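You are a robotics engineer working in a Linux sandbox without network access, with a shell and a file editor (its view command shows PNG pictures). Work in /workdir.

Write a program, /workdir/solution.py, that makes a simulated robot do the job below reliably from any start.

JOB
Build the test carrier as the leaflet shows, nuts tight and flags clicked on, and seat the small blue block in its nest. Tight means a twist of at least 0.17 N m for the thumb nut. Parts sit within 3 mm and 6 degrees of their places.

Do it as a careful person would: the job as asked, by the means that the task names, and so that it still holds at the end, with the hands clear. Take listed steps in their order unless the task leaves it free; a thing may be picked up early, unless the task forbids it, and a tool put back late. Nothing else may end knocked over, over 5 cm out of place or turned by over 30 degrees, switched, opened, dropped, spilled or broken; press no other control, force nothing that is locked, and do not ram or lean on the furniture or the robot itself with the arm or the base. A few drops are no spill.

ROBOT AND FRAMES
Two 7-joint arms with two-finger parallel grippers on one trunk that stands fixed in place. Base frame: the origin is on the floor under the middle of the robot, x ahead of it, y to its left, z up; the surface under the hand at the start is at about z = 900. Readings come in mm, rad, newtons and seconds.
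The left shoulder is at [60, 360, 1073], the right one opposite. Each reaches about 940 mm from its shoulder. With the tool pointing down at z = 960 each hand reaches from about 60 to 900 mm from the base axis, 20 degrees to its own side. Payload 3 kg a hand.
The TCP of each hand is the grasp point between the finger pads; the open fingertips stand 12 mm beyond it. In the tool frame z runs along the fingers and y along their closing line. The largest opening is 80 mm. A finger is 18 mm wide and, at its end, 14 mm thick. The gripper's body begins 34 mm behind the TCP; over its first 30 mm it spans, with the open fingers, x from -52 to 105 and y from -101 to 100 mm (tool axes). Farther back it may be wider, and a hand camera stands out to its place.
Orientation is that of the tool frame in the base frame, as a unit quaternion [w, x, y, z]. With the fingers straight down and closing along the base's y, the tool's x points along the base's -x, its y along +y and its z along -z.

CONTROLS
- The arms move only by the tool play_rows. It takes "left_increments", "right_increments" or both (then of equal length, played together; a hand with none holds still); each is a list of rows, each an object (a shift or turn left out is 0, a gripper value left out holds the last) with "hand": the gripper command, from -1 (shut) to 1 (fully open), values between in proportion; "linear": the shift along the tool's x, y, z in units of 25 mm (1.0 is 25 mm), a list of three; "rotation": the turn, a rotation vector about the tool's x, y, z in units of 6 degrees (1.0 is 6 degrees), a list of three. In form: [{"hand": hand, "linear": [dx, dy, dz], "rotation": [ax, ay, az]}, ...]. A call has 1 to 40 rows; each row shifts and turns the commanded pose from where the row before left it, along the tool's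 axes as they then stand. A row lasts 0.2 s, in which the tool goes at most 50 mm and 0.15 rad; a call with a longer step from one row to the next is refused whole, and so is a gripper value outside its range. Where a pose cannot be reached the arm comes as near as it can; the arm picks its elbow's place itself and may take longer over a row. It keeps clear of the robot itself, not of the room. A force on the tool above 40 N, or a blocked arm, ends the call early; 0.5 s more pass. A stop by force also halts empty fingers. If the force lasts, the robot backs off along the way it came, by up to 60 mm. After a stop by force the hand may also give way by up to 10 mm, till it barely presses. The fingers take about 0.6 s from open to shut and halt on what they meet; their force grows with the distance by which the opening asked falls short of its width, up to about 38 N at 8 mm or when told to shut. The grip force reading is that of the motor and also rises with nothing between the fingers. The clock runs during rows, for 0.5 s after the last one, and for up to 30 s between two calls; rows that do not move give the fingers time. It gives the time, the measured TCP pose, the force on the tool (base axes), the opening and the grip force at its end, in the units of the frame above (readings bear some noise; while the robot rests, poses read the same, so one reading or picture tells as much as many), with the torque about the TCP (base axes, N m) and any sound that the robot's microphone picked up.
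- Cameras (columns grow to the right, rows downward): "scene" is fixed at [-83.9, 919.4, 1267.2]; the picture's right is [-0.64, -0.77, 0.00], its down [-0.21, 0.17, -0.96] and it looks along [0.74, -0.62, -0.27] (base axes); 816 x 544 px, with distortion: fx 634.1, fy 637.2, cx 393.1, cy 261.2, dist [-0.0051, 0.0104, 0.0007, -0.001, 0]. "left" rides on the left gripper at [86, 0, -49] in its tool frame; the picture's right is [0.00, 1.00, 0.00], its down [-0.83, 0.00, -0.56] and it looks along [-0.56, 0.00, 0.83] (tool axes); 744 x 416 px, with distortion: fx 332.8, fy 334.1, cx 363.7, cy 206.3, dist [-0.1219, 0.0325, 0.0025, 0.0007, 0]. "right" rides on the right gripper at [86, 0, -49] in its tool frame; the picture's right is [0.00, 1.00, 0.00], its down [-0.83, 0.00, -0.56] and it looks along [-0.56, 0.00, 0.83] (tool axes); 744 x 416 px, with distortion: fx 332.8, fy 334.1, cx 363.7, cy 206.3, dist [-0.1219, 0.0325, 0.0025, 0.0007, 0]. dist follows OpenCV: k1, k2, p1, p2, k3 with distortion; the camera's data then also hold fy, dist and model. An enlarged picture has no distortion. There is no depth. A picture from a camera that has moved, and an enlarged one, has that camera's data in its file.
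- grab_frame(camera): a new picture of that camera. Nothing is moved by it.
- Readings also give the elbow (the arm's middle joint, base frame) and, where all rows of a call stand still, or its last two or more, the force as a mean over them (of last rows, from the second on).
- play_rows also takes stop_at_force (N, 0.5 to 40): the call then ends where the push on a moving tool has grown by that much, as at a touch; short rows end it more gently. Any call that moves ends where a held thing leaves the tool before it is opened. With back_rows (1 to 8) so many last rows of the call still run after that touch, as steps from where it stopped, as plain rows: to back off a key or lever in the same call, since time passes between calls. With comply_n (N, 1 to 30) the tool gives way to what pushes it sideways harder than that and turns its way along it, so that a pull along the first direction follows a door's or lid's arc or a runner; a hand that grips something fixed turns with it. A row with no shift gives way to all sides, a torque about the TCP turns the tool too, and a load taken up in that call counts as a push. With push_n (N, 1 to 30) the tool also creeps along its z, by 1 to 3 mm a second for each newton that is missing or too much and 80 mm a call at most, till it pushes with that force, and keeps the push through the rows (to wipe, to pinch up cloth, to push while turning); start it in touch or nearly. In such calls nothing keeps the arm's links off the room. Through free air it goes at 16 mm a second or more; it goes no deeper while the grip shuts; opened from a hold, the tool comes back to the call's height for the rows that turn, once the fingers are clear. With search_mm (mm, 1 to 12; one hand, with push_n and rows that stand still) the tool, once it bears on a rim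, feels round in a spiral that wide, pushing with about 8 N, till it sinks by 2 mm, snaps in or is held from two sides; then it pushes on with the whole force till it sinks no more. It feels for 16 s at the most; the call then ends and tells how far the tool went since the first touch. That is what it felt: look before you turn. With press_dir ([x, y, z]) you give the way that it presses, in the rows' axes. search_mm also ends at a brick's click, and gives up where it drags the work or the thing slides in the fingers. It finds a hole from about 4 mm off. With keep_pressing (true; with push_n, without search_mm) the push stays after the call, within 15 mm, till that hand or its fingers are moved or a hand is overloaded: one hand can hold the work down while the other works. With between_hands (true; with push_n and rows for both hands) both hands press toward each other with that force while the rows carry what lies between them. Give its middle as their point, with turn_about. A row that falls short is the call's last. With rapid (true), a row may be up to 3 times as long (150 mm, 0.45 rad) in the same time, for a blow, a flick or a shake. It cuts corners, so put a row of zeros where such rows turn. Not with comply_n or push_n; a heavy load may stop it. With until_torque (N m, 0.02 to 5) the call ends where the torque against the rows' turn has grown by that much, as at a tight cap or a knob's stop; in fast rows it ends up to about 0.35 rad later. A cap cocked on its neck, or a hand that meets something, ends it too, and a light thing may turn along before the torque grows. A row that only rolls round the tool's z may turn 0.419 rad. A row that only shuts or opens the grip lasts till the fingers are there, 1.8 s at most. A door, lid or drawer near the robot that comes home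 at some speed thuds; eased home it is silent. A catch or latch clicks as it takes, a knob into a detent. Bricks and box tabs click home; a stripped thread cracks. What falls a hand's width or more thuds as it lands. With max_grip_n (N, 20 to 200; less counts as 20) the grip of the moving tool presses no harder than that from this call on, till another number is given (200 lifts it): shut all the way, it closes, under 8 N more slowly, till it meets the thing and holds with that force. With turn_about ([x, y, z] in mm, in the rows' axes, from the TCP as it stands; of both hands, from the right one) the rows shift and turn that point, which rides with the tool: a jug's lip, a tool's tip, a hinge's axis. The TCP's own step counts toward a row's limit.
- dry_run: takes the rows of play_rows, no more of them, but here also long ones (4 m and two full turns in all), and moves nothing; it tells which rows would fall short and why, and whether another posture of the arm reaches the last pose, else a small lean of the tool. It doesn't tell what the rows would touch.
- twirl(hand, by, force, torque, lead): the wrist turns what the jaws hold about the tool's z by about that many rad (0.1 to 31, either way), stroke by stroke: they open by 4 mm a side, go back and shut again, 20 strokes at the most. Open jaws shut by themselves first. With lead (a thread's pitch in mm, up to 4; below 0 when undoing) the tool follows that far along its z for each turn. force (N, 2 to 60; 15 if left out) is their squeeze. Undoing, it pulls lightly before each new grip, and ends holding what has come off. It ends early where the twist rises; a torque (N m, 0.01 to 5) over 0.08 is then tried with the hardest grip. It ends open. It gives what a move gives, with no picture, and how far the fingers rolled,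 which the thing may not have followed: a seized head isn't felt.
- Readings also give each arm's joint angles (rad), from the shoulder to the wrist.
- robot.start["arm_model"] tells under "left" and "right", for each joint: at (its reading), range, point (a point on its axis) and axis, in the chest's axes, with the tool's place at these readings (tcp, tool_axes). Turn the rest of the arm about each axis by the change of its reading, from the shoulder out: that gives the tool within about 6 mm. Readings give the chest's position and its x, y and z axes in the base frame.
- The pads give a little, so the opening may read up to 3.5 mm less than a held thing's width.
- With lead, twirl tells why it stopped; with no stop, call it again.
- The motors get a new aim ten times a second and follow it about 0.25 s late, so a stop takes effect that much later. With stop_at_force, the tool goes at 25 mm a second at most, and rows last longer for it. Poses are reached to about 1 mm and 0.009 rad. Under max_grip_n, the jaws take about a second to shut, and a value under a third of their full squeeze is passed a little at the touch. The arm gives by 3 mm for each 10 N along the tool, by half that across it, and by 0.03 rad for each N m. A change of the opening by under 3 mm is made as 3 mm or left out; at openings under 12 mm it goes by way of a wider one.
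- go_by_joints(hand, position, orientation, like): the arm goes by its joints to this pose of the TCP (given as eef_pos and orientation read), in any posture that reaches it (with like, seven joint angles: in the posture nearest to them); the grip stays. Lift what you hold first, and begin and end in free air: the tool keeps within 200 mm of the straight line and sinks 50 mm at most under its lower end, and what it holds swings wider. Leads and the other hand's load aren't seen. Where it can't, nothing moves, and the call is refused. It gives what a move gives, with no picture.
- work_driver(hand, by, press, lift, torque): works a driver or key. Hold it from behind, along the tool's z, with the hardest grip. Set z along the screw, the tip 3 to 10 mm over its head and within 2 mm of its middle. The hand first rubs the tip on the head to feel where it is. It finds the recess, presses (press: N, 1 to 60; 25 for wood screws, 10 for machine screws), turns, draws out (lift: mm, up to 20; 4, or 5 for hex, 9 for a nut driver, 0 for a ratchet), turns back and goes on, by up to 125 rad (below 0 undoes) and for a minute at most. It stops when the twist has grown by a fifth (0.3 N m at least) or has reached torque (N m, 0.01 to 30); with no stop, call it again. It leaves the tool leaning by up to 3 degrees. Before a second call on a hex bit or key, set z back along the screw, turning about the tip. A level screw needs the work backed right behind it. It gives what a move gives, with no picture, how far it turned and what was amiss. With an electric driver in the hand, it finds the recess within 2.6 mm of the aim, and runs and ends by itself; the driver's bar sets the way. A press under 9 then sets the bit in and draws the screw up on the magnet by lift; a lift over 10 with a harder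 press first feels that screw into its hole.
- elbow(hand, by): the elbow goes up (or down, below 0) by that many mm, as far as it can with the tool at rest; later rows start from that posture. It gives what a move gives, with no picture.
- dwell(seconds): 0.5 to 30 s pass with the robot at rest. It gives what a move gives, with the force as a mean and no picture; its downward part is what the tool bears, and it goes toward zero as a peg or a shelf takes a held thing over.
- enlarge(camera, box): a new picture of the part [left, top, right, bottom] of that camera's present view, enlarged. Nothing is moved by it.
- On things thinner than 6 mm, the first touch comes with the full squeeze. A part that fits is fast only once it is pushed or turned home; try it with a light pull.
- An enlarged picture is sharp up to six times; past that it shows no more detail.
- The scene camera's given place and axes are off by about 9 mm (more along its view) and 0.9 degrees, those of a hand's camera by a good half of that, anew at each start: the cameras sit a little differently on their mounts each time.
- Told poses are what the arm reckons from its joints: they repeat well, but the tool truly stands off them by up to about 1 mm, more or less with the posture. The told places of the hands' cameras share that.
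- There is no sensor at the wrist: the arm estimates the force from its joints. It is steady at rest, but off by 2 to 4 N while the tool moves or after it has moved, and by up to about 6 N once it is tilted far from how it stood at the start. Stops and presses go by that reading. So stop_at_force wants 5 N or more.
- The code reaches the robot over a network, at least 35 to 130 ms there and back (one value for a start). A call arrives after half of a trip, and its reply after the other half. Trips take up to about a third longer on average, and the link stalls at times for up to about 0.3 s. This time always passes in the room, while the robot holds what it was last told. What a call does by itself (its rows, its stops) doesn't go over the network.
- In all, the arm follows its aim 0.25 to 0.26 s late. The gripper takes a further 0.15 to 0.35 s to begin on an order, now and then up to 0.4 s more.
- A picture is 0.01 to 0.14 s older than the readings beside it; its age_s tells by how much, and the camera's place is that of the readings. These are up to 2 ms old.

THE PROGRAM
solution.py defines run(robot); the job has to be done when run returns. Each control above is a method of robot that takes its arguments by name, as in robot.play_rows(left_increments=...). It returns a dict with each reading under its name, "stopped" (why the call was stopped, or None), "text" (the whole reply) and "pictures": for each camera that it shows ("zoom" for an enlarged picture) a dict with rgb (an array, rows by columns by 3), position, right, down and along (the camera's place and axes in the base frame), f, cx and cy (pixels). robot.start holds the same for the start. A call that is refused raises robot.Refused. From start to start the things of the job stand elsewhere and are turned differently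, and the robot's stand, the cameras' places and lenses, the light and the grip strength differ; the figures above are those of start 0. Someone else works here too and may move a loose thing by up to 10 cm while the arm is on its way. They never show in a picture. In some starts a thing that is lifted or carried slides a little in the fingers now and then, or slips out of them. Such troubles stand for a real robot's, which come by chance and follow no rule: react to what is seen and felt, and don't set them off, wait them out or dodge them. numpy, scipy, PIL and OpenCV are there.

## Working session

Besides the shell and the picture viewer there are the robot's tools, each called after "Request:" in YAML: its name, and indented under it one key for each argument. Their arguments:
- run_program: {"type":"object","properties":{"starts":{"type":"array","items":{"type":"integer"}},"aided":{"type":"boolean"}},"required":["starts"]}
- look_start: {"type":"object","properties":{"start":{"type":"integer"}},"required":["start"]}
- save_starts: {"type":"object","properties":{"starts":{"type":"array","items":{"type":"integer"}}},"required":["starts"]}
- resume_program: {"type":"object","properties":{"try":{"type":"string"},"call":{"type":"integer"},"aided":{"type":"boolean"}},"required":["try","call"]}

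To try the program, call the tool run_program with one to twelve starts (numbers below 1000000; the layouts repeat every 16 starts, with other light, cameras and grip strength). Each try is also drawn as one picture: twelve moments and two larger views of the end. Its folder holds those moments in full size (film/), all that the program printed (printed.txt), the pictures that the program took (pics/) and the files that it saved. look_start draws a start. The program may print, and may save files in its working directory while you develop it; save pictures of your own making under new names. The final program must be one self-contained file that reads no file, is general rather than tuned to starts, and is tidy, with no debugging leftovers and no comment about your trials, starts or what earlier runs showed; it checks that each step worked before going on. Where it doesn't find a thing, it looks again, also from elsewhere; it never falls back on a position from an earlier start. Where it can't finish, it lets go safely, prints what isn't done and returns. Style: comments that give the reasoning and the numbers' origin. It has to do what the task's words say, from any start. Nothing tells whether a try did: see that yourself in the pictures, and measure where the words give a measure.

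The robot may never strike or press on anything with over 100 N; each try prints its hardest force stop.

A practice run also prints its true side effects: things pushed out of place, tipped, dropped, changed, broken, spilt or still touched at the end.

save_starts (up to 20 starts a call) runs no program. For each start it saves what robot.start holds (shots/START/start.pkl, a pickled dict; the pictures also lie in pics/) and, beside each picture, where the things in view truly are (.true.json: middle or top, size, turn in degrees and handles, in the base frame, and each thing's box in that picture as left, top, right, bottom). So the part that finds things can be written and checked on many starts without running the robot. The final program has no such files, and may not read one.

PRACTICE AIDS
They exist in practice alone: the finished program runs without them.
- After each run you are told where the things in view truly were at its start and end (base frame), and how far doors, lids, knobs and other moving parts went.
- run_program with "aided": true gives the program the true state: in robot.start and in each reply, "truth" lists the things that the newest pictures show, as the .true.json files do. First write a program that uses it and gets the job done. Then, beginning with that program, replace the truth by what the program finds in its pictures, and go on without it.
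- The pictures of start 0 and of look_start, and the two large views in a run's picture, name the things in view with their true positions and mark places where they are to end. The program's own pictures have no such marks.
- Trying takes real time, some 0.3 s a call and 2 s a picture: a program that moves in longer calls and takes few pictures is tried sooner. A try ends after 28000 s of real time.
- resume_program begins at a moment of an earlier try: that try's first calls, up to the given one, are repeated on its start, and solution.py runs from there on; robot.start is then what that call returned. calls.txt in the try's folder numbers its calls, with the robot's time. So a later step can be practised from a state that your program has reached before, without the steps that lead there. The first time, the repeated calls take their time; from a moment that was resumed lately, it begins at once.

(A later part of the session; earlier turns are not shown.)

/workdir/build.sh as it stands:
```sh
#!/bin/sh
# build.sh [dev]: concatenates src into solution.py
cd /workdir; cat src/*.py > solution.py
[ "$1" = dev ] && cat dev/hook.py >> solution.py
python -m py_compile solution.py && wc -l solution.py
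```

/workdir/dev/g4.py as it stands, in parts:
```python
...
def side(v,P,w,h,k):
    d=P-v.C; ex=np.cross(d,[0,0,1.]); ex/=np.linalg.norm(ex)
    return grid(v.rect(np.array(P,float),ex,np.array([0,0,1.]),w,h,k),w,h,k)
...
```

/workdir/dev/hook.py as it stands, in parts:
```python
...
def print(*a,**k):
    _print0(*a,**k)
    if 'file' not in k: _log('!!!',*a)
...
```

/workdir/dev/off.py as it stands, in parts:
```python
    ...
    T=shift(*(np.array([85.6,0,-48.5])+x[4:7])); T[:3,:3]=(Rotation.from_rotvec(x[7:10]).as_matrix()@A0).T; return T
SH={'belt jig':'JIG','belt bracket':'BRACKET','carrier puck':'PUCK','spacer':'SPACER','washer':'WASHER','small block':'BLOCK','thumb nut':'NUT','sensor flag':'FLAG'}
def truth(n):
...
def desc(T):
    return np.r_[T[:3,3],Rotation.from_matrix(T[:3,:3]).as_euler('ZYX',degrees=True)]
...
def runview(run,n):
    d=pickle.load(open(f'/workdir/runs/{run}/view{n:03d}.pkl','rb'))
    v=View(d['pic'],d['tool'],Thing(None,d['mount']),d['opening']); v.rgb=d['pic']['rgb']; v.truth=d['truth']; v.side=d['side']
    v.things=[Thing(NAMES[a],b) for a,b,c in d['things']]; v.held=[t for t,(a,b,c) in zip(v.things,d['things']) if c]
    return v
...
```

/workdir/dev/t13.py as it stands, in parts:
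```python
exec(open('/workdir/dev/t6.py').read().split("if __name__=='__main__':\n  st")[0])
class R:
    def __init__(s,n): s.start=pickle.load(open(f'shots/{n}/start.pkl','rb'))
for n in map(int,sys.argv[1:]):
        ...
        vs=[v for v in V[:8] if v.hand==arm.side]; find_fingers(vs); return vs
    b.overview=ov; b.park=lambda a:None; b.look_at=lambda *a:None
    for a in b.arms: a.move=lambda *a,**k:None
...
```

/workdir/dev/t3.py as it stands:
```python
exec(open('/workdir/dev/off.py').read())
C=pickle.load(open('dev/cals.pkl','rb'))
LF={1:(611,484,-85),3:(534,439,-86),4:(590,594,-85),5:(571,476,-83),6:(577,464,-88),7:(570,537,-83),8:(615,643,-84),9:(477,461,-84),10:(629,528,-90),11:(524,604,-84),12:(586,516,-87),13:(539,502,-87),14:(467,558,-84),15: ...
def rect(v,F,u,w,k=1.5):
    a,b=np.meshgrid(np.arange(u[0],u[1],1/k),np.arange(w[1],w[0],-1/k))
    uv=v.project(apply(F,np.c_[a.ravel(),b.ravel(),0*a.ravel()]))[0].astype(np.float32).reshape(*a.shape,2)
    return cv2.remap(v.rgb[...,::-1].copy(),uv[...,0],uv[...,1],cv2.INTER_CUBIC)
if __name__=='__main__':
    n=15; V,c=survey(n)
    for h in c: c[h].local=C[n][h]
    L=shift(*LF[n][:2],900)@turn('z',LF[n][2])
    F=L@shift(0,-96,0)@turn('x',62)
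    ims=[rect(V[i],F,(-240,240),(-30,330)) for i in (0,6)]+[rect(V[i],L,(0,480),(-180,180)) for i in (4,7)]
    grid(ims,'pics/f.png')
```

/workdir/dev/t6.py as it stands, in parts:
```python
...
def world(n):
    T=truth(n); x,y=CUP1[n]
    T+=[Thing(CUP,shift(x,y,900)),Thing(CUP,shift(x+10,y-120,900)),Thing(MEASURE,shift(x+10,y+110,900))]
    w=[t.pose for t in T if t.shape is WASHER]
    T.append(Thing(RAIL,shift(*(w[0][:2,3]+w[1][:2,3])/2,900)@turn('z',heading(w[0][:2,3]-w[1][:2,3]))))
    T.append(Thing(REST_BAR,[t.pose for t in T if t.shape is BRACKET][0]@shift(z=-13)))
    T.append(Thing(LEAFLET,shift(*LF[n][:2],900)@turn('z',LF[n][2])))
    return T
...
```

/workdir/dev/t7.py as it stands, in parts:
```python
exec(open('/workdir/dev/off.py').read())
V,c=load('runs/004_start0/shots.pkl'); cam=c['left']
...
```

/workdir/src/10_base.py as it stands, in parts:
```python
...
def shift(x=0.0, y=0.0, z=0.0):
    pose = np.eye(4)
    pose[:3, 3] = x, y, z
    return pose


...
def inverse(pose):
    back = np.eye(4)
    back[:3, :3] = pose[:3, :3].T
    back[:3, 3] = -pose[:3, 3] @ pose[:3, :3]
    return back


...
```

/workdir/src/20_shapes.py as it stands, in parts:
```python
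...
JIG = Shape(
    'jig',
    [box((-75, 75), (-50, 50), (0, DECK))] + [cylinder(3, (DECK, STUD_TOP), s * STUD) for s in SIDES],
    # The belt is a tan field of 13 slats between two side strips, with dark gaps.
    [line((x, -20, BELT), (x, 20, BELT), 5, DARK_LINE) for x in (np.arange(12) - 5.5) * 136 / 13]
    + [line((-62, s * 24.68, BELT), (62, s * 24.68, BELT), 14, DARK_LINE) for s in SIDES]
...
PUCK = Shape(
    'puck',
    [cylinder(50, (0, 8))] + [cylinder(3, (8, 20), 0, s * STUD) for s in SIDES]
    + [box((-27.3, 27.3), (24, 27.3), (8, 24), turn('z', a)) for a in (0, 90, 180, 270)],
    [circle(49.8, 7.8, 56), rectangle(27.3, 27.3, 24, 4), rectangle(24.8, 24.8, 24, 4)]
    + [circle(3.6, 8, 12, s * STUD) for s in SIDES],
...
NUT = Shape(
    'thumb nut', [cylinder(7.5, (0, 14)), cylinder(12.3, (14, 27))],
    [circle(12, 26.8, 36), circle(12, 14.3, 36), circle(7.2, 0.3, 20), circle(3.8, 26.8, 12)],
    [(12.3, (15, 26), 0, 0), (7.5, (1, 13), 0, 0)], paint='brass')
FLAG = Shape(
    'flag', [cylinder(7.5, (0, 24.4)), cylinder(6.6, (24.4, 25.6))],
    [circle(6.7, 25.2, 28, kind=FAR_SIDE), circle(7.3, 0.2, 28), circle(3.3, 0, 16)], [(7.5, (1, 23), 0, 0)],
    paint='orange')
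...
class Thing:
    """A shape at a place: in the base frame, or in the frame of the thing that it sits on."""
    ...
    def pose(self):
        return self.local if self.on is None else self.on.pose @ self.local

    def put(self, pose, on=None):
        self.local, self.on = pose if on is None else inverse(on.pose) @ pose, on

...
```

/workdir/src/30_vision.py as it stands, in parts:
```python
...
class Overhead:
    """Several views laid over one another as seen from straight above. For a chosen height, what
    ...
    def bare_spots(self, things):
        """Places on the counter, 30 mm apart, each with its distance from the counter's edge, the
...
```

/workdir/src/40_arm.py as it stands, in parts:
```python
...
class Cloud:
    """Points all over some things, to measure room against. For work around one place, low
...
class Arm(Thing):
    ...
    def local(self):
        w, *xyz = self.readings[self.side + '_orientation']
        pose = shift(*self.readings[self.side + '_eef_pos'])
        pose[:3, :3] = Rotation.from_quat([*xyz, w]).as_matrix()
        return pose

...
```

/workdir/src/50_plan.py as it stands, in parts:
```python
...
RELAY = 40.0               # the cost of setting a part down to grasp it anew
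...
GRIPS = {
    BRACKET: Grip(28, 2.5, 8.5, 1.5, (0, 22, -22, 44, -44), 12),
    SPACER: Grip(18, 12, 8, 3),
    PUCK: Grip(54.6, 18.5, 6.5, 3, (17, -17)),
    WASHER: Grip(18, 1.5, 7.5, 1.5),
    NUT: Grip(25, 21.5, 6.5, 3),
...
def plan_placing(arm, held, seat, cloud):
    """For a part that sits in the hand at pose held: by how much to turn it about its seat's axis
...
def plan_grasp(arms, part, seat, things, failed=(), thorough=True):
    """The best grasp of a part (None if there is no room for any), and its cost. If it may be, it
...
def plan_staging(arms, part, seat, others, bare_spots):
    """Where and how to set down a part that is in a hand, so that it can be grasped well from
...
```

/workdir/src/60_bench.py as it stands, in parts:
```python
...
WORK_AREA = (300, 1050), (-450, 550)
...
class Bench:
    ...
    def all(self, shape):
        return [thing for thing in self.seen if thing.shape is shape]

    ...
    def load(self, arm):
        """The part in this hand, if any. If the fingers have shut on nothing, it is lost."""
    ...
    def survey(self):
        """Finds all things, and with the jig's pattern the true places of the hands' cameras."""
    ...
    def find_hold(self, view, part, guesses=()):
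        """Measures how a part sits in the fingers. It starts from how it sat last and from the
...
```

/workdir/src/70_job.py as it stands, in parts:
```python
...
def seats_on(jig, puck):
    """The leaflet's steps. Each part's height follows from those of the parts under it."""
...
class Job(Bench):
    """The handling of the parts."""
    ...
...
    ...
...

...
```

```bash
        """Measures how a part sits in the fingers. It starts from how it sat last and from the
        other guesses; if none matches well, the part may have slid or swung between the pads."""
        arm, line = part.on, shift(z=GRIPS[part.shape].depth)
        best, best_match = part.local, 0.0

        def attempt(start):
            nonlocal best, best_match
            hold = Thing(None, line, arm)
            part.local, part.on = inverse(line) @ start, hold
            match = fit([(view, part)], {hold: (0.8, 0.25, 0.8, 1, 2, 1)}, (2.5, 1.5, 1, 0.6))
            part.put(part.pose, arm)
            # Seen edge-on, all of a flat part's edges would fall on any one line in the picture.
            is_edge_on = part.shape.height < 6 and abs(tilt_of(part.local) + CAMERA_ELEVATION) < 6
            if match > best_match + 0.03 and not is_edge_on:
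                best, best_match = part.local, match

        for guess in (part.local, *guesses):
            attempt(guess)
        stride = min(10, 200 / part.shape.radius)   # degrees that move the part's ends by 3.5 mm
        slips = ([turn('y', s * k * stride) for k in (1, 2, 3, 4) for s in SIDES]
                 + [shift(z=z) for z in (3, -3, 6)] + [shift(x) for x in (3, -3)])
        for _ in range(2):
            start = best
            for slip in slips if best_match < 0.8 else ():
                attempt(line @ slip @ inverse(line) @ start)
        part.local = best
        return best_match

    def check_hold(self, view, part, guesses=()):
        if not self.load(part.on):
            raise Slip(f'the {part.shape.name} has slipped out')
        if self.find_hold(view, part, guesses) < GOOD_MATCH:
            raise Trouble(f'the {part.shape.name} cannot be made out between the fingers')
E
cat > src/70_job.py <<'E'


# ------------------------------------------------------------------------------------- the job

TRIES = 12                            # for each step; setting a fallen part upright uses up a few
THREAD_PITCH, THREAD_TURNS = 1.0, 6   # from the start of the thread till the nut is on its washer
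TORQUES = 0.25, 0.25, 0.22, 0.2       # N m: more than the 0.17 asked for, and less if the pads slip
LEDGE = 53.5                          # parts catch at this height on a stud, where its thread ends
FLAG_PUSHES = 22, 30                  # N: push fits go home under 24 N at the most


def seats_on(jig, puck):
    """The leaflet's steps. Each part's height follows from those of the parts under it."""
    def on_studs(shape, xs, z, slides):
        return [Seat(shape, jig, shift(x, 0, z), STUD_TOP - z, slides) for x in xs]

    studs = (STUD, -STUD)
    return (on_studs(BRACKET, [0], DECK, (5, 9, 13, 18, 24))
            + on_studs(SPACER, studs, DECK + 5, (1, 5, 10, 15, 20))
            + on_studs(PUCK, [0], DECK + 21, (0.5, 4))
            + on_studs(WASHER, studs, DECK + 29, (7, 11, 13))
            + on_studs(NUT, studs, DECK + 32 + THREAD_PITCH * THREAD_TURNS, (-1,))
            + [Seat(FLAG, puck, shift(0, y, 8), 12, (3,)) for y in studs]
            + [Seat(BLOCK, puck, shift(z=8), 16, (0.5, 3))])


class Job(Bench):
    """The handling of the parts."""

    def __init__(self, robot):
        super().__init__(robot)
        self.fastened = set()

    # Going in and out

    def descend(self, arm, way, part):
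        """Goes down through these poses, ready to stop at a touch."""
        if arm.move(*way, speed=25, stop_at=10)['stopped']:
            raise Trouble(f'the hand met something on its way to the {part.shape.name}')

    def withdraw(self, arm, way):
        """Lifts the hand through those poses of a way that lie above it. A part that sticks is let go."""
        def rest_of_way():
            return [pose for pose in way[:-1] if pose[2, 3] > arm.pose[2, 3] + 1] + way[-1:]

        if part := self.load(arm):
            with contextlib.suppress(Slip):
                if not arm.move(*rest_of_way(), speed=25, stop_at=15)['stopped']:
                    return
            self.lose(part)
        if arm.is_squeezing:
            arm.grip(arm.opening + RELEASE_PLAY)
        arm.move(*rest_of_way(), speed=80)

    def rise(self, arm, top):
        """Lifts the hand straight up to the height of the pose top."""
        self.withdraw(arm, [raised(arm.aim, top[2, 3] - arm.aim[2, 3])])

    def release(self, part, pose, base=None):
        arm = part.on
        if not self.load(arm):
            raise Slip(f'the {part.shape.name} has slipped out')
        arm.grip(GRIPS[part.shape].width + RELEASE_PLAY)
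        part.put(pose, base)

    # Taking a part

    def choose_grasp(self, part, seat, failed):
        """Plans a grasp. If another loose part leaves too little room, that one is set aside first."""
        grasp, _ = plan_grasp(self.arms, part, seat, self.things, failed)
        if seat and (not grasp or grasp.room < 0):
            for other in self.others(part):
                if other.shape in GRIPS and other.on is None and apart(other.pose, part.pose) < 130:
                    freed, _ = plan_grasp(self.arms, part, seat, self.others(other), failed)
                    if freed and freed.room > 2:
                        self.pick(other, None, failed)
                        self.set_aside(other)
                        return self.choose_grasp(part, seat, failed)
        if not grasp:
            raise Trouble(f'there is no room to grasp the {part.shape.name}')
        return grasp

    def correct(self, grasp):
        """The grasp for where its part and the neighbours are seen now."""
        arm, part = grasp.arm, grasp.part
        if not self.refresh(arm.look(), part):
            self.lose(part)
            raise Trouble(f'the {part.shape.name} is not where it was')
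        clouds = clouds_for(part, self.things)
        exact = Grasp(arm, part, grasp.yaw, grasp.bends).weigh(*clouds)
        if exact.room < min(grasp.room, AMPLE) - 2:
            exact = exact.improved(clouds, 150, np.random.default_rng(0))
        if exact.room <= SCANT:
            raise Trouble(f'there is less room at the {part.shape.name} than it seemed')
        return exact

    def close_on(self, grasp):
        """Shuts the fingers on the part. Gives the poses in the tool frame at which it may sit then."""
        arm, part, grip = grasp.arm, grasp.part, GRIPS[grasp.part.shape]
        if grasp.needs_tips:   # the counter's height is felt better than it is known
            arm.move(raised(arm.aim, -5), speed=4, stop_at=5)
            arm.move(raised(arm.aim, 0.5))
        held = inverse(arm.pose) @ part.pose
        arm.grip(0)
        # The pads give by up to 3.5 mm; a part that has not turned square yet reads wider.
        if not -3.5 < arm.opening - grip.width < 2 + 0.5 * np.abs(grasp.bends[[1, 3]]).sum():
            closed = arm.opening
            arm.grip(grasp.opening)
            self.lose(part)
            raise Trouble(f'the fingers closed to {closed:.1f} mm on the {part.shape.name}')
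        # Closing draws the part to the middle between the fingers, and may turn it square to them.
        line = apply(held, (grasp.bends[0] * np.cos(np.radians(grasp.yaw)), 0, grip.height))
        holds = [shift(y=-line[1]) @ held]
        for skew, lean in ((0.5, 0.5), (0, 1), (0, 0)):
            square = Grasp(arm, part, grasp.yaw, grasp.bends * (1, skew, 1, lean, 1, 1, 1))
            holds.append(inverse(square.tool) @ part.pose)
        part.local, part.on = holds.pop(), arm
        return holds

    def pick(self, part, seat, failed):
        """Takes a loose part, lifts it and measures how it sits in the fingers."""
        grasp = self.choose_grasp(part, seat, failed)
        arm = grasp.arm
        self.travel(arm, grasp.way[-1], grasp.opening)
        grasp = self.correct(grasp)
        arm.move(grasp.way[-1], opening=grasp.opening)
        failed.append(grasp)   # till it has proved good
        try:
            self.descend(arm, grasp.way[-2:0:-1], part)
            before = part.pose
            if settle(part, [arm.look()], self.things, 2.5) < GOOD_MATCH or apart(before, part.pose) > 3:
                self.lose(part)
                raise Trouble(f'the {part.shape.name} has moved')
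            grasp = Grasp(arm, part, grasp.yaw, grasp.bends)
            arm.glide(grasp.way[1])
            self.descend(arm, grasp.way[:1], part)
            holds = self.close_on(grasp)
            failed.pop()
        finally:
            self.withdraw(arm, grasp.way)
        if part.on is not arm:
            raise Trouble(f'the {part.shape.name} has not come along')
        self.check_hold(arm.look(), part, holds)

    def set_aside(self, part, seat=None):
        """Sets the part in the hand down on bare counter, as upright as the hand can."""
        arm = part.on
        tool, short = plan_staging(self.arms, part, seat, self.others(part), self.bare_spots)
        top = raised(tool, CARRY - COUNTER)
        self.travel(arm, top)
        try:
            if not arm.move(raised(tool, 6), speed=25, stop_at=8)['stopped']:
                arm.move(raised(tool, -1.5), speed=6, stop_at=5)
            self.release(part, tool @ part.local)
            if short:   # it tips onto its foot or onto its side
                self.lose(part)
        finally:
            self.rise(arm, top)

    # Putting a part on

    def ease_past(self, part, goal):
        """Rocks a part down from the present height by 5 mm, to the pose goal. It sways about its
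        place with three unlike periods, so that its holes often cross the studs' middles, and
        bears on what holds it up with 5 N at most. Says whether it has followed."""
        arm, rows = part.on, 22
        height, phase = arm.aim[2, 3] - (goal @ inverse(part.local))[2, 3], 0
        for lower in (height / 2, 0):
            for size in (2, 2, 2.6, 2.6):
                poses = []
                for k in range(1, rows + 1):
                    x, y, yaw = size * min(1, k / 2, (rows - k) / 2) * np.sin((phase + k) * np.array([1.1, 0.83, 0.61]))
                    sway = shift(x, y, np.interp(k, (0, 14), (height, lower))) @ turn('z', 0.6 * yaw)
                    poses.append(goal @ sway @ inverse(part.local))
                arm.follow(poses)
                height, phase = lower, phase + rows
                if arm.pose[2, 3] - arm.aim[2, 3] < 1:
                    break
            else:
                return False
        return True

    def thread_on(self, part, seat, home):
        """Lowers a part past the places where it can catch; says whether it got past them all."""
        arm, has_two_holes = part.on, part.shape in (BRACKET, PUCK)

        def tool(height):
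            return raised(home, height) @ inverse(part.local)

        arm.move(tool(CARRY - home[2, 3]), tool(seat.mouth + 5), speed=50)
        arm.glide(tool(seat.mouth + 2.5))
        ledge = self.jig.pose[2, 3] + LEDGE - home[2, 3]
        for catch in (seat.mouth, ledge) if part.shape in (BRACKET, SPACER, PUCK) else (seat.mouth,):
            # A part with one hole mostly slips over the stud's chamfered tip by itself.
            if catch == seat.mouth and not has_two_holes:
                if not arm.move(tool(catch - 4), speed=8, stop_at=6)['stopped']:
                    continue
            if arm.move(tool(catch + 1), speed=20, stop_at=12)['stopped']:
                return False
            if not self.ease_past(part, raised(home, catch - 4)):
                return False
            if has_two_holes:   # with one end caught it would swing in the fingers and hardly be felt
                arm.move(tool(catch - 6), speed=10)
                before = part.points()
                self.check_hold(arm.look(), part)
                if np.max(part.points()[:, 2] - before[:, 2]) > 3.5:
                    return False
        return True

    def place(self, part, seat):
        """Takes the part in the hand to its seat, lowers it by feel and lets go. If it cannot go
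        there the way it is held, it is set down to be grasped anew."""
        arm, cloud = part.on, Cloud(self.others(part), seat.pose)
        placing, cost = plan_placing(arm, part.local, seat, cloud)
        if cost > RELAY or abs(tilt_of(part.local)) > 60:
            return self.set_aside(part, seat)
        yaw, slide = placing
        top = raised(seat.pose @ turn('z', yaw), CARRY - seat.pose[2, 3]) @ inverse(part.local)
        self.travel(arm, top)
        view = arm.look()
        self.check_jig(view)
        self.check_hold(view, part)
        home = seat.pose @ turn('z', yaw)
        tool = raised(home, slide) @ inverse(part.local)
        if arm.room([tool], GRIPS[part.shape].width + RELEASE_PLAY, Cloud(self.others(part), home)) < SCANT - 2:
            raise Trouble(f'the {part.shape.name} has slid so far that the hand has no room')
        try:
            if not self.thread_on(part, seat, home):
                raise Trouble(f'the {part.shape.name} does not go on')
            arm.move(raised(arm.aim, home[2, 3] + slide - part.pose[2, 3]), speed=15, stop_at=10)
            self.release(part, home, seat.base)
        finally:
            self.rise(arm, top)

    def inspect(self, part, seat):
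        """Checks that a part is in its seat and has gone all the way down: in a picture from where
        the hand is, and if that leaves a doubt, from several sides."""
        view, home = self.arms[0].look(), part.local
        self.find_jig(view, part)
        match = fit([(view, part)], {part: (0.6, 0.6, 3, 1, 1, 1)}, (3, 2, 1), self.things)
        high, part.local = (part.local - home)[2, 3], home
        if match < GOOD_MATCH or high > 2:
            self.lose(part)
            self.find_lost(seat)
            if part.on is None:
                raise Trouble(f'the {part.shape.name} is not in its place')

    # Making parts fast

    def free_rolls(self, part, height, opening):
        """The arm that can turn farthest with its TCP so high over a part's underside, pointing
        straight down, and the highest and lowest roll that it has room for."""
        cloud, choices = Cloud(self.others(part), part.pose), []
        for arm in self.arms:
            rolls = np.linspace(arm.most_roll - 6, 6 - arm.most_roll, 31)
            rooms = [arm.room([self.over(arm, part, height, roll)], opening, cloud) for roll in rolls]
            for is_free, group in itertools.groupby(zip(rolls, rooms), key=lambda entry: entry[1] > 0):
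                span = [roll for roll, _ in group]
                if is_free:   # changing arms takes time
                    choices.append((span[0] - span[-1] + 30 * (arm is self.arms[0]), arm, span[0], span[-1]))
        if not choices:
            raise Trouble(f'there is no room over the {part.shape.name}')
        return max(choices, key=lambda choice: choice[0])[1:]

    @staticmethod
    def over(arm, part, height, roll):
        return arm.pose_of(np.r_[raised(part.pose, height)[:3, 3], roll, 0, 0])

    def tighten(self, nut, seat):
        """Runs a nut down its thread in long light strokes and has the wrist tighten it."""
        grip = GRIPS[NUT]
        height, opening = grip.height + grip.depth, grip.width + 8
        arm, first, last = self.free_rolls(nut, height + self.turns_made(nut, seat) - THREAD_TURNS, opening)
        top = self.over(arm, nut, height + CARRY - nut.pose[2, 3], first)
        self.travel(arm, top, opening)
        self.check_jig(arm.look())
        try:
            self.descend(arm, [self.over(arm, nut, height, first)], nut)
            # The last quarter turn is left to the wrist, which feels the nut come home.
            while (stroke := min(first - last, (THREAD_TURNS - 0.25 - self.turns_made(nut, seat)) * 360)) > 50:
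                arm.glide(self.over(arm, nut, height, first))
                arm.grip(grip.width - 4.5)   # about 20 N
                arm.roll(stroke, THREAD_PITCH)
                nut.local = raised(nut.local, -THREAD_PITCH * stroke / 360)
                arm.grip(opening)
                arm.roll(-stroke)
            arm.move(self.over(arm, nut, height, max(last, (first + last) / 2 + min(60, (first - last) / 2))))
            for torque in TORQUES:
                reply = arm.call('twirl', hand=arm.side, by=12, force=15, torque=torque, lead=THREAD_PITCH)
                if 'rose to the torque' in (reply['stopped'] or ''):
                    break
            else:
                raise Trouble('the nut has not come tight')
            nut.local = raised(nut.local, (self.turns_made(nut, seat) - THREAD_TURNS) * THREAD_PITCH)
        finally:
            self.rise(arm, top)

    @staticmethod
    def turns_made(nut, seat):
        return (seat.pose - nut.pose)[2, 3] / THREAD_PITCH

    def click_on(self, flag):
        """Presses on a flag with the shut fingertips till it is heard to snap."""
        height = FLAG.height + 12   # the fingertips stand 12 mm beyond the TCP
        arm, first, last = self.free_rolls(flag, height, 2)
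        roll = np.clip(arm.numbers(arm.pose)[3], last, first)
        top = self.over(arm, flag, height + 45, roll)
        self.travel(arm, top, 2)
        self.check_jig(arm.look())
        try:
            self.descend(arm, [self.over(arm, flag, height + 6, roll)], flag)
            heard = arm.glide(self.over(arm, flag, height - 3, roll), speed=6, stop_at=6)['text']
            for push in FLAG_PUSHES:
                if 'snap' not in heard:
                    heard = arm.play([{}] * 12, push_n=push)['text']
        finally:
            arm.aim = arm.pose
            self.rise(arm, top)
        if 'snap' not in heard:
            flag.put(flag.pose)
            raise Trouble('the flag has not clicked')

    # The steps

    def find_lost(self, seat):
        """Finds what is lost. A part may well have fallen into its seat, or have caught on the way."""
        if self.jig in self.lost:
            self.relocate_jig()
        while self.lost:
            part = self.lost[0]
            is_due = part.shape is seat.shape
            self.relocate(part, (seat.pose[2, 3], COUNTER + LEDGE) if is_due else ())
            if is_due:
                seat.claim(part)

    def mount(self, seat):
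        """Does one of the leaflet's steps, or checks it again, and makes good what goes wrong."""
        failed, setbacks = [], 0
        for _ in range(TRIES):
            try:
                load = self.load(self.arms[0])
                self.find_lost(seat)
                part = self.part_for(seat)
                if load and (load is not part or setbacks > 1):
                    self.set_aside(load)
                    continue
                if part.on is None:
                    self.pick(part, seat, failed)
                if part.on in self.arms:
                    self.place(part, seat)
                if part.on is seat.base:
                    self.inspect(part, seat)
                    if part.shape in (NUT, FLAG) and part not in self.fastened:
                        self.tighten(part, seat) if part.shape is NUT else self.click_on(part)
                        self.fastened.add(part)
                        self.inspect(part, seat)
                    return
            except Trouble as trouble:
                print(f'Setback: {trouble}.')
                setbacks = setbacks + 1 if self.load(self.arms[0]) else 0
        raise Trouble(f'the {seat.shape.name} could not be put in its place')

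    def part_for(self, seat):
        """The part that is in this seat or on its way there, else the nearest loose one."""
        parts = [part for part in self.all(seat.shape) if part.on is not seat.base or apart(part.pose, seat.pose) < 5]
        return min(parts, key=lambda part: (part.on is None, apart(part.pose, seat.pose)))

    def stand_clear(self):
        """Sets down what is in the hand and takes it away from the work."""
        arm = self.arms[0]
        if part := self.load(arm):
            self.set_aside(part)
        self.go(arm, arm.waiting)


def run(robot):
    job, steps = Job(robot), None
    try:
        job.survey()
        puck, = job.all(PUCK)
        seats = seats_on(job.jig, puck)
        steps = list(seats)
        while steps:
            job.mount(steps[0])
            steps.pop(0)
        # A last look at all that shows from above.
        job.look_at(raised(puck.pose, 25), (CARRY + 90, OVER_ALL), list(job.arms))
        steps = [seat for seat in seats if seat.shape in (NUT, FLAG, BLOCK)]
        while steps:
            job.mount(steps[0])
            steps.pop(0)
        print('The carrier is built, its nuts are tight, its flags clicked on, and the block is in its nest.')
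    except Trouble as trouble:
        undone = 'all steps' if steps is None else ', '.join(seat.shape.name for seat in steps)
        print(f'Stopped: {trouble}. Not done: {undone}.')
    try:
        job.stand_clear()
    except Trouble as trouble:
        print(f'The hand is not clear of the work: {trouble}.')
E
python - <<'E'
def sub(path, old, new):
    s=open(path).read(); assert s.count(old)==1,(path,old,s.count(old)); open(path,'w').write(s.replace(old,new))
sub('/workdir/src/10_base.py','import functools\n','import contextlib\nimport functools\n')
sub('/workdir/src/30_vision.py','def nominal_mount():','''CAMERA_ELEVATION = 33   # of a hand's camera over the fingertips, with the fingers straight down


def nominal_mount():''')
h='/workdir/dev/hook.py'
sub(h,'''    t=_time.time(); r=_call0(self,control,**k); _D.calls+=1; h=self.side
''','''    t=_time.time(); _D.calls+=1; h=self.side
    try: r=_call0(self,control,**k)
    except Trouble as e:
        _log('  #%d %s %s RAISED %s'%(_D.calls,h[0],control,e),self.numbers(self.pose).round(1),'w',self.opening,self.readings.get('stopped')); raise
    if control=='enlarge': _D.reply=r; return r
''')
sub(h,'''def _look(self,section=FULL_FRAME):
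    r=self.robot.enlarge(camera=self.side,box=list(section)); _D.calls+=1; p=r['pictures']['zoom']
    v=View(p,self.pose,self.camera,self.opening); v.rgb''','''_look0=Arm.look
def _look(self):
    v=_look0(self); r=_D.reply; p=r['pictures']['zoom']
    v.rgb''')
sub(h,"_log('  #%d look %d'%(_D.calls,v.n),self.side)","_log('  #%d look %d'%(_D.calls,v.n),self.side,*[l for l in r['text'].split('\\n') if 'heard' in l])")
sub(h,"search=None,relocate=None,","search=None,relocate=_after_reloc,relocate_jig=None,click_on=None,")
sub(h,"_fh0=Job.find_hold","def _after_reloc(job,r,part,*a): _log('    found',part.shape.name,_desc(part.pose),'truth',[(t['centre'],t['yaw'],t.get('tilt')) for t in (_D.reply.get('truth') or []) if t['name']==_NAMES.get(part.shape.name)])\n_fh0=Job.find_hold")
E
./build.sh dev
```

```text
1868 solution.py
```

```bash
cd /workdir; export OMP_NUM_THREADS=1 OPENBLAS_NUM_THREADS=1; sed -i "s/max(last, (first + last) \/ 2 + min(60, (first - last) \/ 2))/min(first, (first + last) \/ 2 + 60)/" src/70_job.py
sed -i 's/b.park=lambda a:None;/b.go=lambda *a:None;/' dev/t13.py
cat > dev/t15.py <<'E'
exec(open('/workdir/dev/t6.py').read().split("if __name__=='__main__':\n  st")[0])
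class R:
    def __init__(s,n): s.start=pickle.load(open(f'shots/{n}/start.pkl','rb'))
for n in map(int,sys.argv[1:]) if sys.argv[1:] else range(16):
    T=world(n); job=Job(R(n)); job.seen=T; arms=job.arms
    V,c=survey(n); V=V[:8]
    for h in c: c[h].local=C[n][h]
    job.bare_spots=Overhead(V,*WORK_AREA,[T[-1]]).bare_spots([t for t in T if t.shape in GRIPS])
    jig=job.all(JIG)[0]; puck=job.all(PUCK)[0]; out=[]; t0=time.time()
    for seat in seats_on(jig,puck):
        part=job.part_for(seat)
        for rep in range(2):
            g,_=plan_grasp(arms,part,seat,T)
            others=Cloud(job.others(part),seat.pose)
            if g is None: out.append(part.shape.name+':NONE'); break
            held=inverse(g.tool)@part.pose; pl,c=plan_placing(g.arm,held,seat,others)
            b=''.join(' %s%.0f'%(k,v) for k,v in zip(('o','sk','t','ln','sh','w','side'),g.bends) if abs(v)>=0.8 and not(k=='o' and part is puck) and not (k=='sk' and not part.shape.period))
            s='%s %s'%(part.shape.name.split()[-1][:3],g.arm.side[0].upper())+b+(' R%.0f'%g.room if g.room<7 else '')+(' RELAY' if c>RELAY else (' d%.0f'%pl[1] if pl[1]>7 else '')+(' c%.0f'%c if c>12 else ''))
            if len(s)>6: out.append(s)
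            if c<=RELAY: break
            old=part.pose; part.local,part.on=held,g.arm; t1=time.time()
            keep=g.arm.readings; g.arm.readings=dict(keep); g.arm.readings[g.arm.side+'_eef_pos']=g.way[-1][:3,3]
            tool,short=plan_staging(arms,part,seat,job.others(part),job.bare_spots); g.arm.readings=keep
            part.put(tool@held); out.append('->%s %.0fs'%(desc(part.pose)[[0,1,3]].round(),time.time()-t1))
        part.put(seat.pose@shift(z=-6*(seat.shape is NUT)),seat.base)
        if seat.shape in (NUT,FLAG):
            a,f,l=job.free_rolls(part,28 if seat.shape is NUT else 37.6,33 if seat.shape is NUT else 2)
            if f-l<280: out.append('%s span %s %.0f..%.0f'%(seat.shape.name[-4:],a.side[0],f,l))
    print(n,'%.0fs'%(time.time()-t0),' | '.join(out),flush=True)
E
(python dev/t15.py 0 1 2 3 4 5 6 7 > /tmp/p1.txt 2>&1 &  python dev/t15.py 8 9 10 11 12 13 14 15 > /tmp/p2.txt 2>&1; wait); cat /tmp/p1.txt /tmp/p2.txt
```

```text
0 4s bra L o-22 t-12 d18 | was L R6 | nut L t-12 | blo L o13 sk-10 t55 ln8
1 22s bra L o44 t24 d9 | spa R t-12 | was L t-15 R5 d13 | was L t23 ln2 sh2 R6 d11 | blo L o2 sk-19 t36 R2
2 12s bra L o-44 sk6 t-16 d13 | spa L t24 | was L t-12 R0 d13 | was L R6 | fla L t-12
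3 25s bra L o44 t24 d9 | spa R t-12 | was L t29 ln2 sh1 w-2 side-1 R6 d13 | was L t-12 R1 d11 | nut L t-12 | fla L t9
4 10s bra L o-44 sk3 t-21 sh2 w-6 R3 RELAY | ->[ 510. -210.  -84.] 0s | puc L ln2 side-14 | was L R6 | nut L t24
5 15s bra R o17 ln14 side-28 R6 d13 | spa R t-12 | was L t24 R4 d11
6 13s bra L o44 sk2 t35 ln-12 w-7 R4 d18 | spa L t14 ln3 sh3 | was L t24 R6 d11 | blo L t24
7 17s bra L o1 t11 ln12 w-7 side-25 R3 d13 | was L t-7 ln-3 R4 c14 | was L R6 | nut R t-12
8 14s bra L t-2 ln2 d9 | was L t-12 R6 d13 | nut L t7 ln-5 w-6 R7 | nut L t-12 | fla L t-12
9 2s bra R o-22 t24 R5 d24 | was R t24 R5 d11
10 25s bra L o22 t45 d24 | spa L t17 | spa L t13 ln10 side-14 R1 | was L t-12 R3 d11 | blo L t4 ln-5
11 16s bra L o-31 sk-4 t10 R6 d13 | was L t24 R5 d11 | fla L R5
12 20s bra L o35 t6 side-7 d13 | spa L t-12 | puc R sk-5 ln4 R1 | was L t-8 R0 d13 c18 | was L R6 | nut R t-12
13 5s bra R o44 t24 d9 | was L t12 R5 d11 | fla R t-12 | blo L o8 t-14 R7
14 10s bra R o-44 d13 | puc L t-12 R7 | was L R6 | was L t24 R-1 d13
15 15s bra L o44 t12 d13 | spa R t16 ln-8 sh1 side17 R6 | was L t24 ln2 sh1 R6 d11 | fla R t12 | blo R t-12
```

```bash
cd /workdir; export OMP_NUM_THREADS=1 OPENBLAS_NUM_THREADS=1; (python dev/t13.py 0 1 2 3 4 5 6 7 > /tmp/p1.txt 2>&1 &  python dev/t13.py 8 9 10 11 12 13 14 15 > /tmp/p2.txt 2>&1; wait); cat /tmp/p1.txt /tmp/p2.txt | cut -c1-220
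cat > /tmp/t.py <<'E'
exec(open('/workdir/dev/off.py').read())
class B(Bench):
    def __init__(s): pass
for run,n in (('019_start13',12),('019_start13',13)):
    v=runview(run,n); arm=Thing(None,v.tool); p=v.held[0]
    tr=[t for t in v.truth if t['name']=='belt bracket'][0]; print(tr['centre'],tr['yaw'],tr.get('tilt'))
    if n==12: p.put(p.pose,arm); first=p.local
    else: p.local,p.on=first,arm
    m=B().find_hold(v,p); print(m,desc(p.pose@shift(z=2.5)))
E
python /tmp/t.py
```

```text
0 16s 18 18  jig 1.3 lea 1.1 cup 3.5 cup 3.7 mea 1.3 bra 1.8 res 1.8 puc 1.8 blo 3.4 nut 1.8 nut 0.8 fla 1.5 fla 1.5 rai 0.9 spa 1.5 spa 1.0 was 0.7 was 1.3
1 16s 18 18  jig 0.7 lea 0.8 cup 3.2 cup 3.0 mea 1.5 bra 1.1 res 1.1 puc 0.5 blo 0.9 nut 0.5 nut 0.4 fla 1.0 fla 1.2 rai 0.9 spa 0.8 spa 0.8 was 0.6 was 1.1
2 16s 18 18  jig 1.9 lea 1.0 cup 3.3 cup 3.1 mea 2.1 bra 2.0 res 2.0 puc 1.7 blo 1.5 nut 1.8 nut 1.4 fla 1.9 fla 1.7 rai 1.9 spa 2.0 spa 2.0 was 1.5 was 1.8
3 16s 18 18  jig 2.0 lea 1.2 cup 3.8 cup 3.7 mea 1.9 bra 2.2 res 2.2 puc 2.0 blo 1.6 nut 1.4 nut 1.7 fla 2.5 fla 2.1 rai 1.7 spa 2.5 spa 2.5 was 1.8 was 1.1
4 16s 18 18  jig 2.1 lea 2.2 cup 4.1 cup 3.7 mea 2.4 bra 1.6 res 1.6 puc 2.0 blo 1.8 nut 1.0 nut 1.8 fla 1.8 fla 1.2 rai 1.5 spa 2.0 spa 1.4 was 0.9 was 1.8
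5 16s 18 18  jig 1.3 lea 0.7 cup 2.4 cup 2.2 mea 0.9 bra 0.9 res 0.9 puc 1.0 blo 0.2 nut 0.9 nut 1.6 fla 0.8 fla 1.5 rai 0.4 spa 0.9 spa 1.3 was 0.5 was 0.9
6 16s 18 18  jig 1.7 lea 1.0 cup 1.3 cup 1.3 mea 3.5 bra 1.9 res 1.9 puc 1.6 blo 3.1 nut 1.4 nut 1.8 fla 1.4 fla 1.8 rai 1.4 spa 1.6 spa 2.4 was 1.1 was 1.3
7 17s 18 18  jig 0.8 lea 1.4 cup 1.2 cup 0.9 mea 2.0 bra 1.6 res 1.6 puc 0.4 blo 0.3 nut 0.4 nut 0.8 fla 0.9 fla 0.5 rai 0.9 spa 0.6 spa 0.5 was 0.6 was 0.9
8 16s 18 18  jig 0.5 lea 1.5 cup 3.0 cup 3.0 mea 1.0 bra 0.3 res 0.3 puc 0.3 blo 1.0 nut 0.3 nut 0.8 fla 0.0 fla 1.5 rai 0.2 spa 1.0 spa 0.3 was 0.4 was 0.2
9 16s 19 18  jig 1.4 lea 1.0 cup 2.0 cup 2.2 cup 588.3[1040. -399.] mea 1.3 bra 0.6 res 0.6 puc 1.0 blo 1.1 nut 0.9 nut 0.8 fla 1.5 fla 1.0 rai 0.8 spa 0.1 spa 0.8 was 0.7 was 0.7
10 16s 18 18  jig 0.7 lea 2.0 cup 2.1 cup 2.1 mea 0.7 bra 0.3 res 0.3 puc 0.3 blo 1.6 nut 0.5 nut 0.1 fla 0.5 fla 0.3 rai 0.4 spa 0.3 spa 0.2 was 0.7 was 0.6
11 16s 18 18  jig 0.6 lea 2.7 cup 1.0 cup 0.6 mea 0.9 bra 0.6 res 0.6 puc 0.4 blo 0.8 nut 0.4 nut 0.6 fla 0.6 fla 1.1 rai 0.6 spa 0.3 spa 0.7 was 0.5 was 0.8
12 16s 18 18  jig 1.5 lea 1.4 cup 2.6 cup 2.9 mea 1.6 bra 2.0 res 2.0 puc 2.2 blo 1.7 nut 1.7 nut 1.5 fla 1.1 fla 1.2 rai 1.2 spa 0.4 spa 1.5 was 0.9 was 1.1
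13 16s 18 18  jig 0.9 lea 0.9 cup 1.8 cup 1.6 mea 2.2 bra 1.1 res 1.1 puc 0.6 blo 2.8 nut 1.5 nut 0.8 fla 0.8 fla 1.3 rai 1.3 spa 0.5 spa 1.6 was 1.0 was 1.7
14 16s 18 18  jig 1.1 lea 0.7 cup 1.3 cup 1.3 mea 2.0 bra 2.4 res 2.4 puc 2.0 blo 1.5 nut 1.3 nut 1.2 fla 1.4 fla 1.2 rai 1.3 spa 1.5 spa 1.1 was 1.6 was 1.1
15 16s 18 18  jig 1.4 lea 1.5 cup 3.8 cup 4.0 mea 1.7 bra 1.9 res 1.9 puc 1.5 blo 0.2 nut 0.9 nut 1.2 fla 1.6 fla 1.2 rai 1.4 spa 1.1 spa 2.2 was 1.1 was 1.7
[492.0, 197.0, 1002.0] -15.0 0
0.847457627118644 [ 489.89  196.38 1001.98  165.12   -0.12    0.03]
[552.0, 85.0, 1009.0] 12.0 9
0.8225806451612904 [ 549.13   83.45 1008.53 -167.82    9.32   -0.29]
```

```bash
cd /workdir; ./build.sh dev
```

```text
1868 solution.py
```

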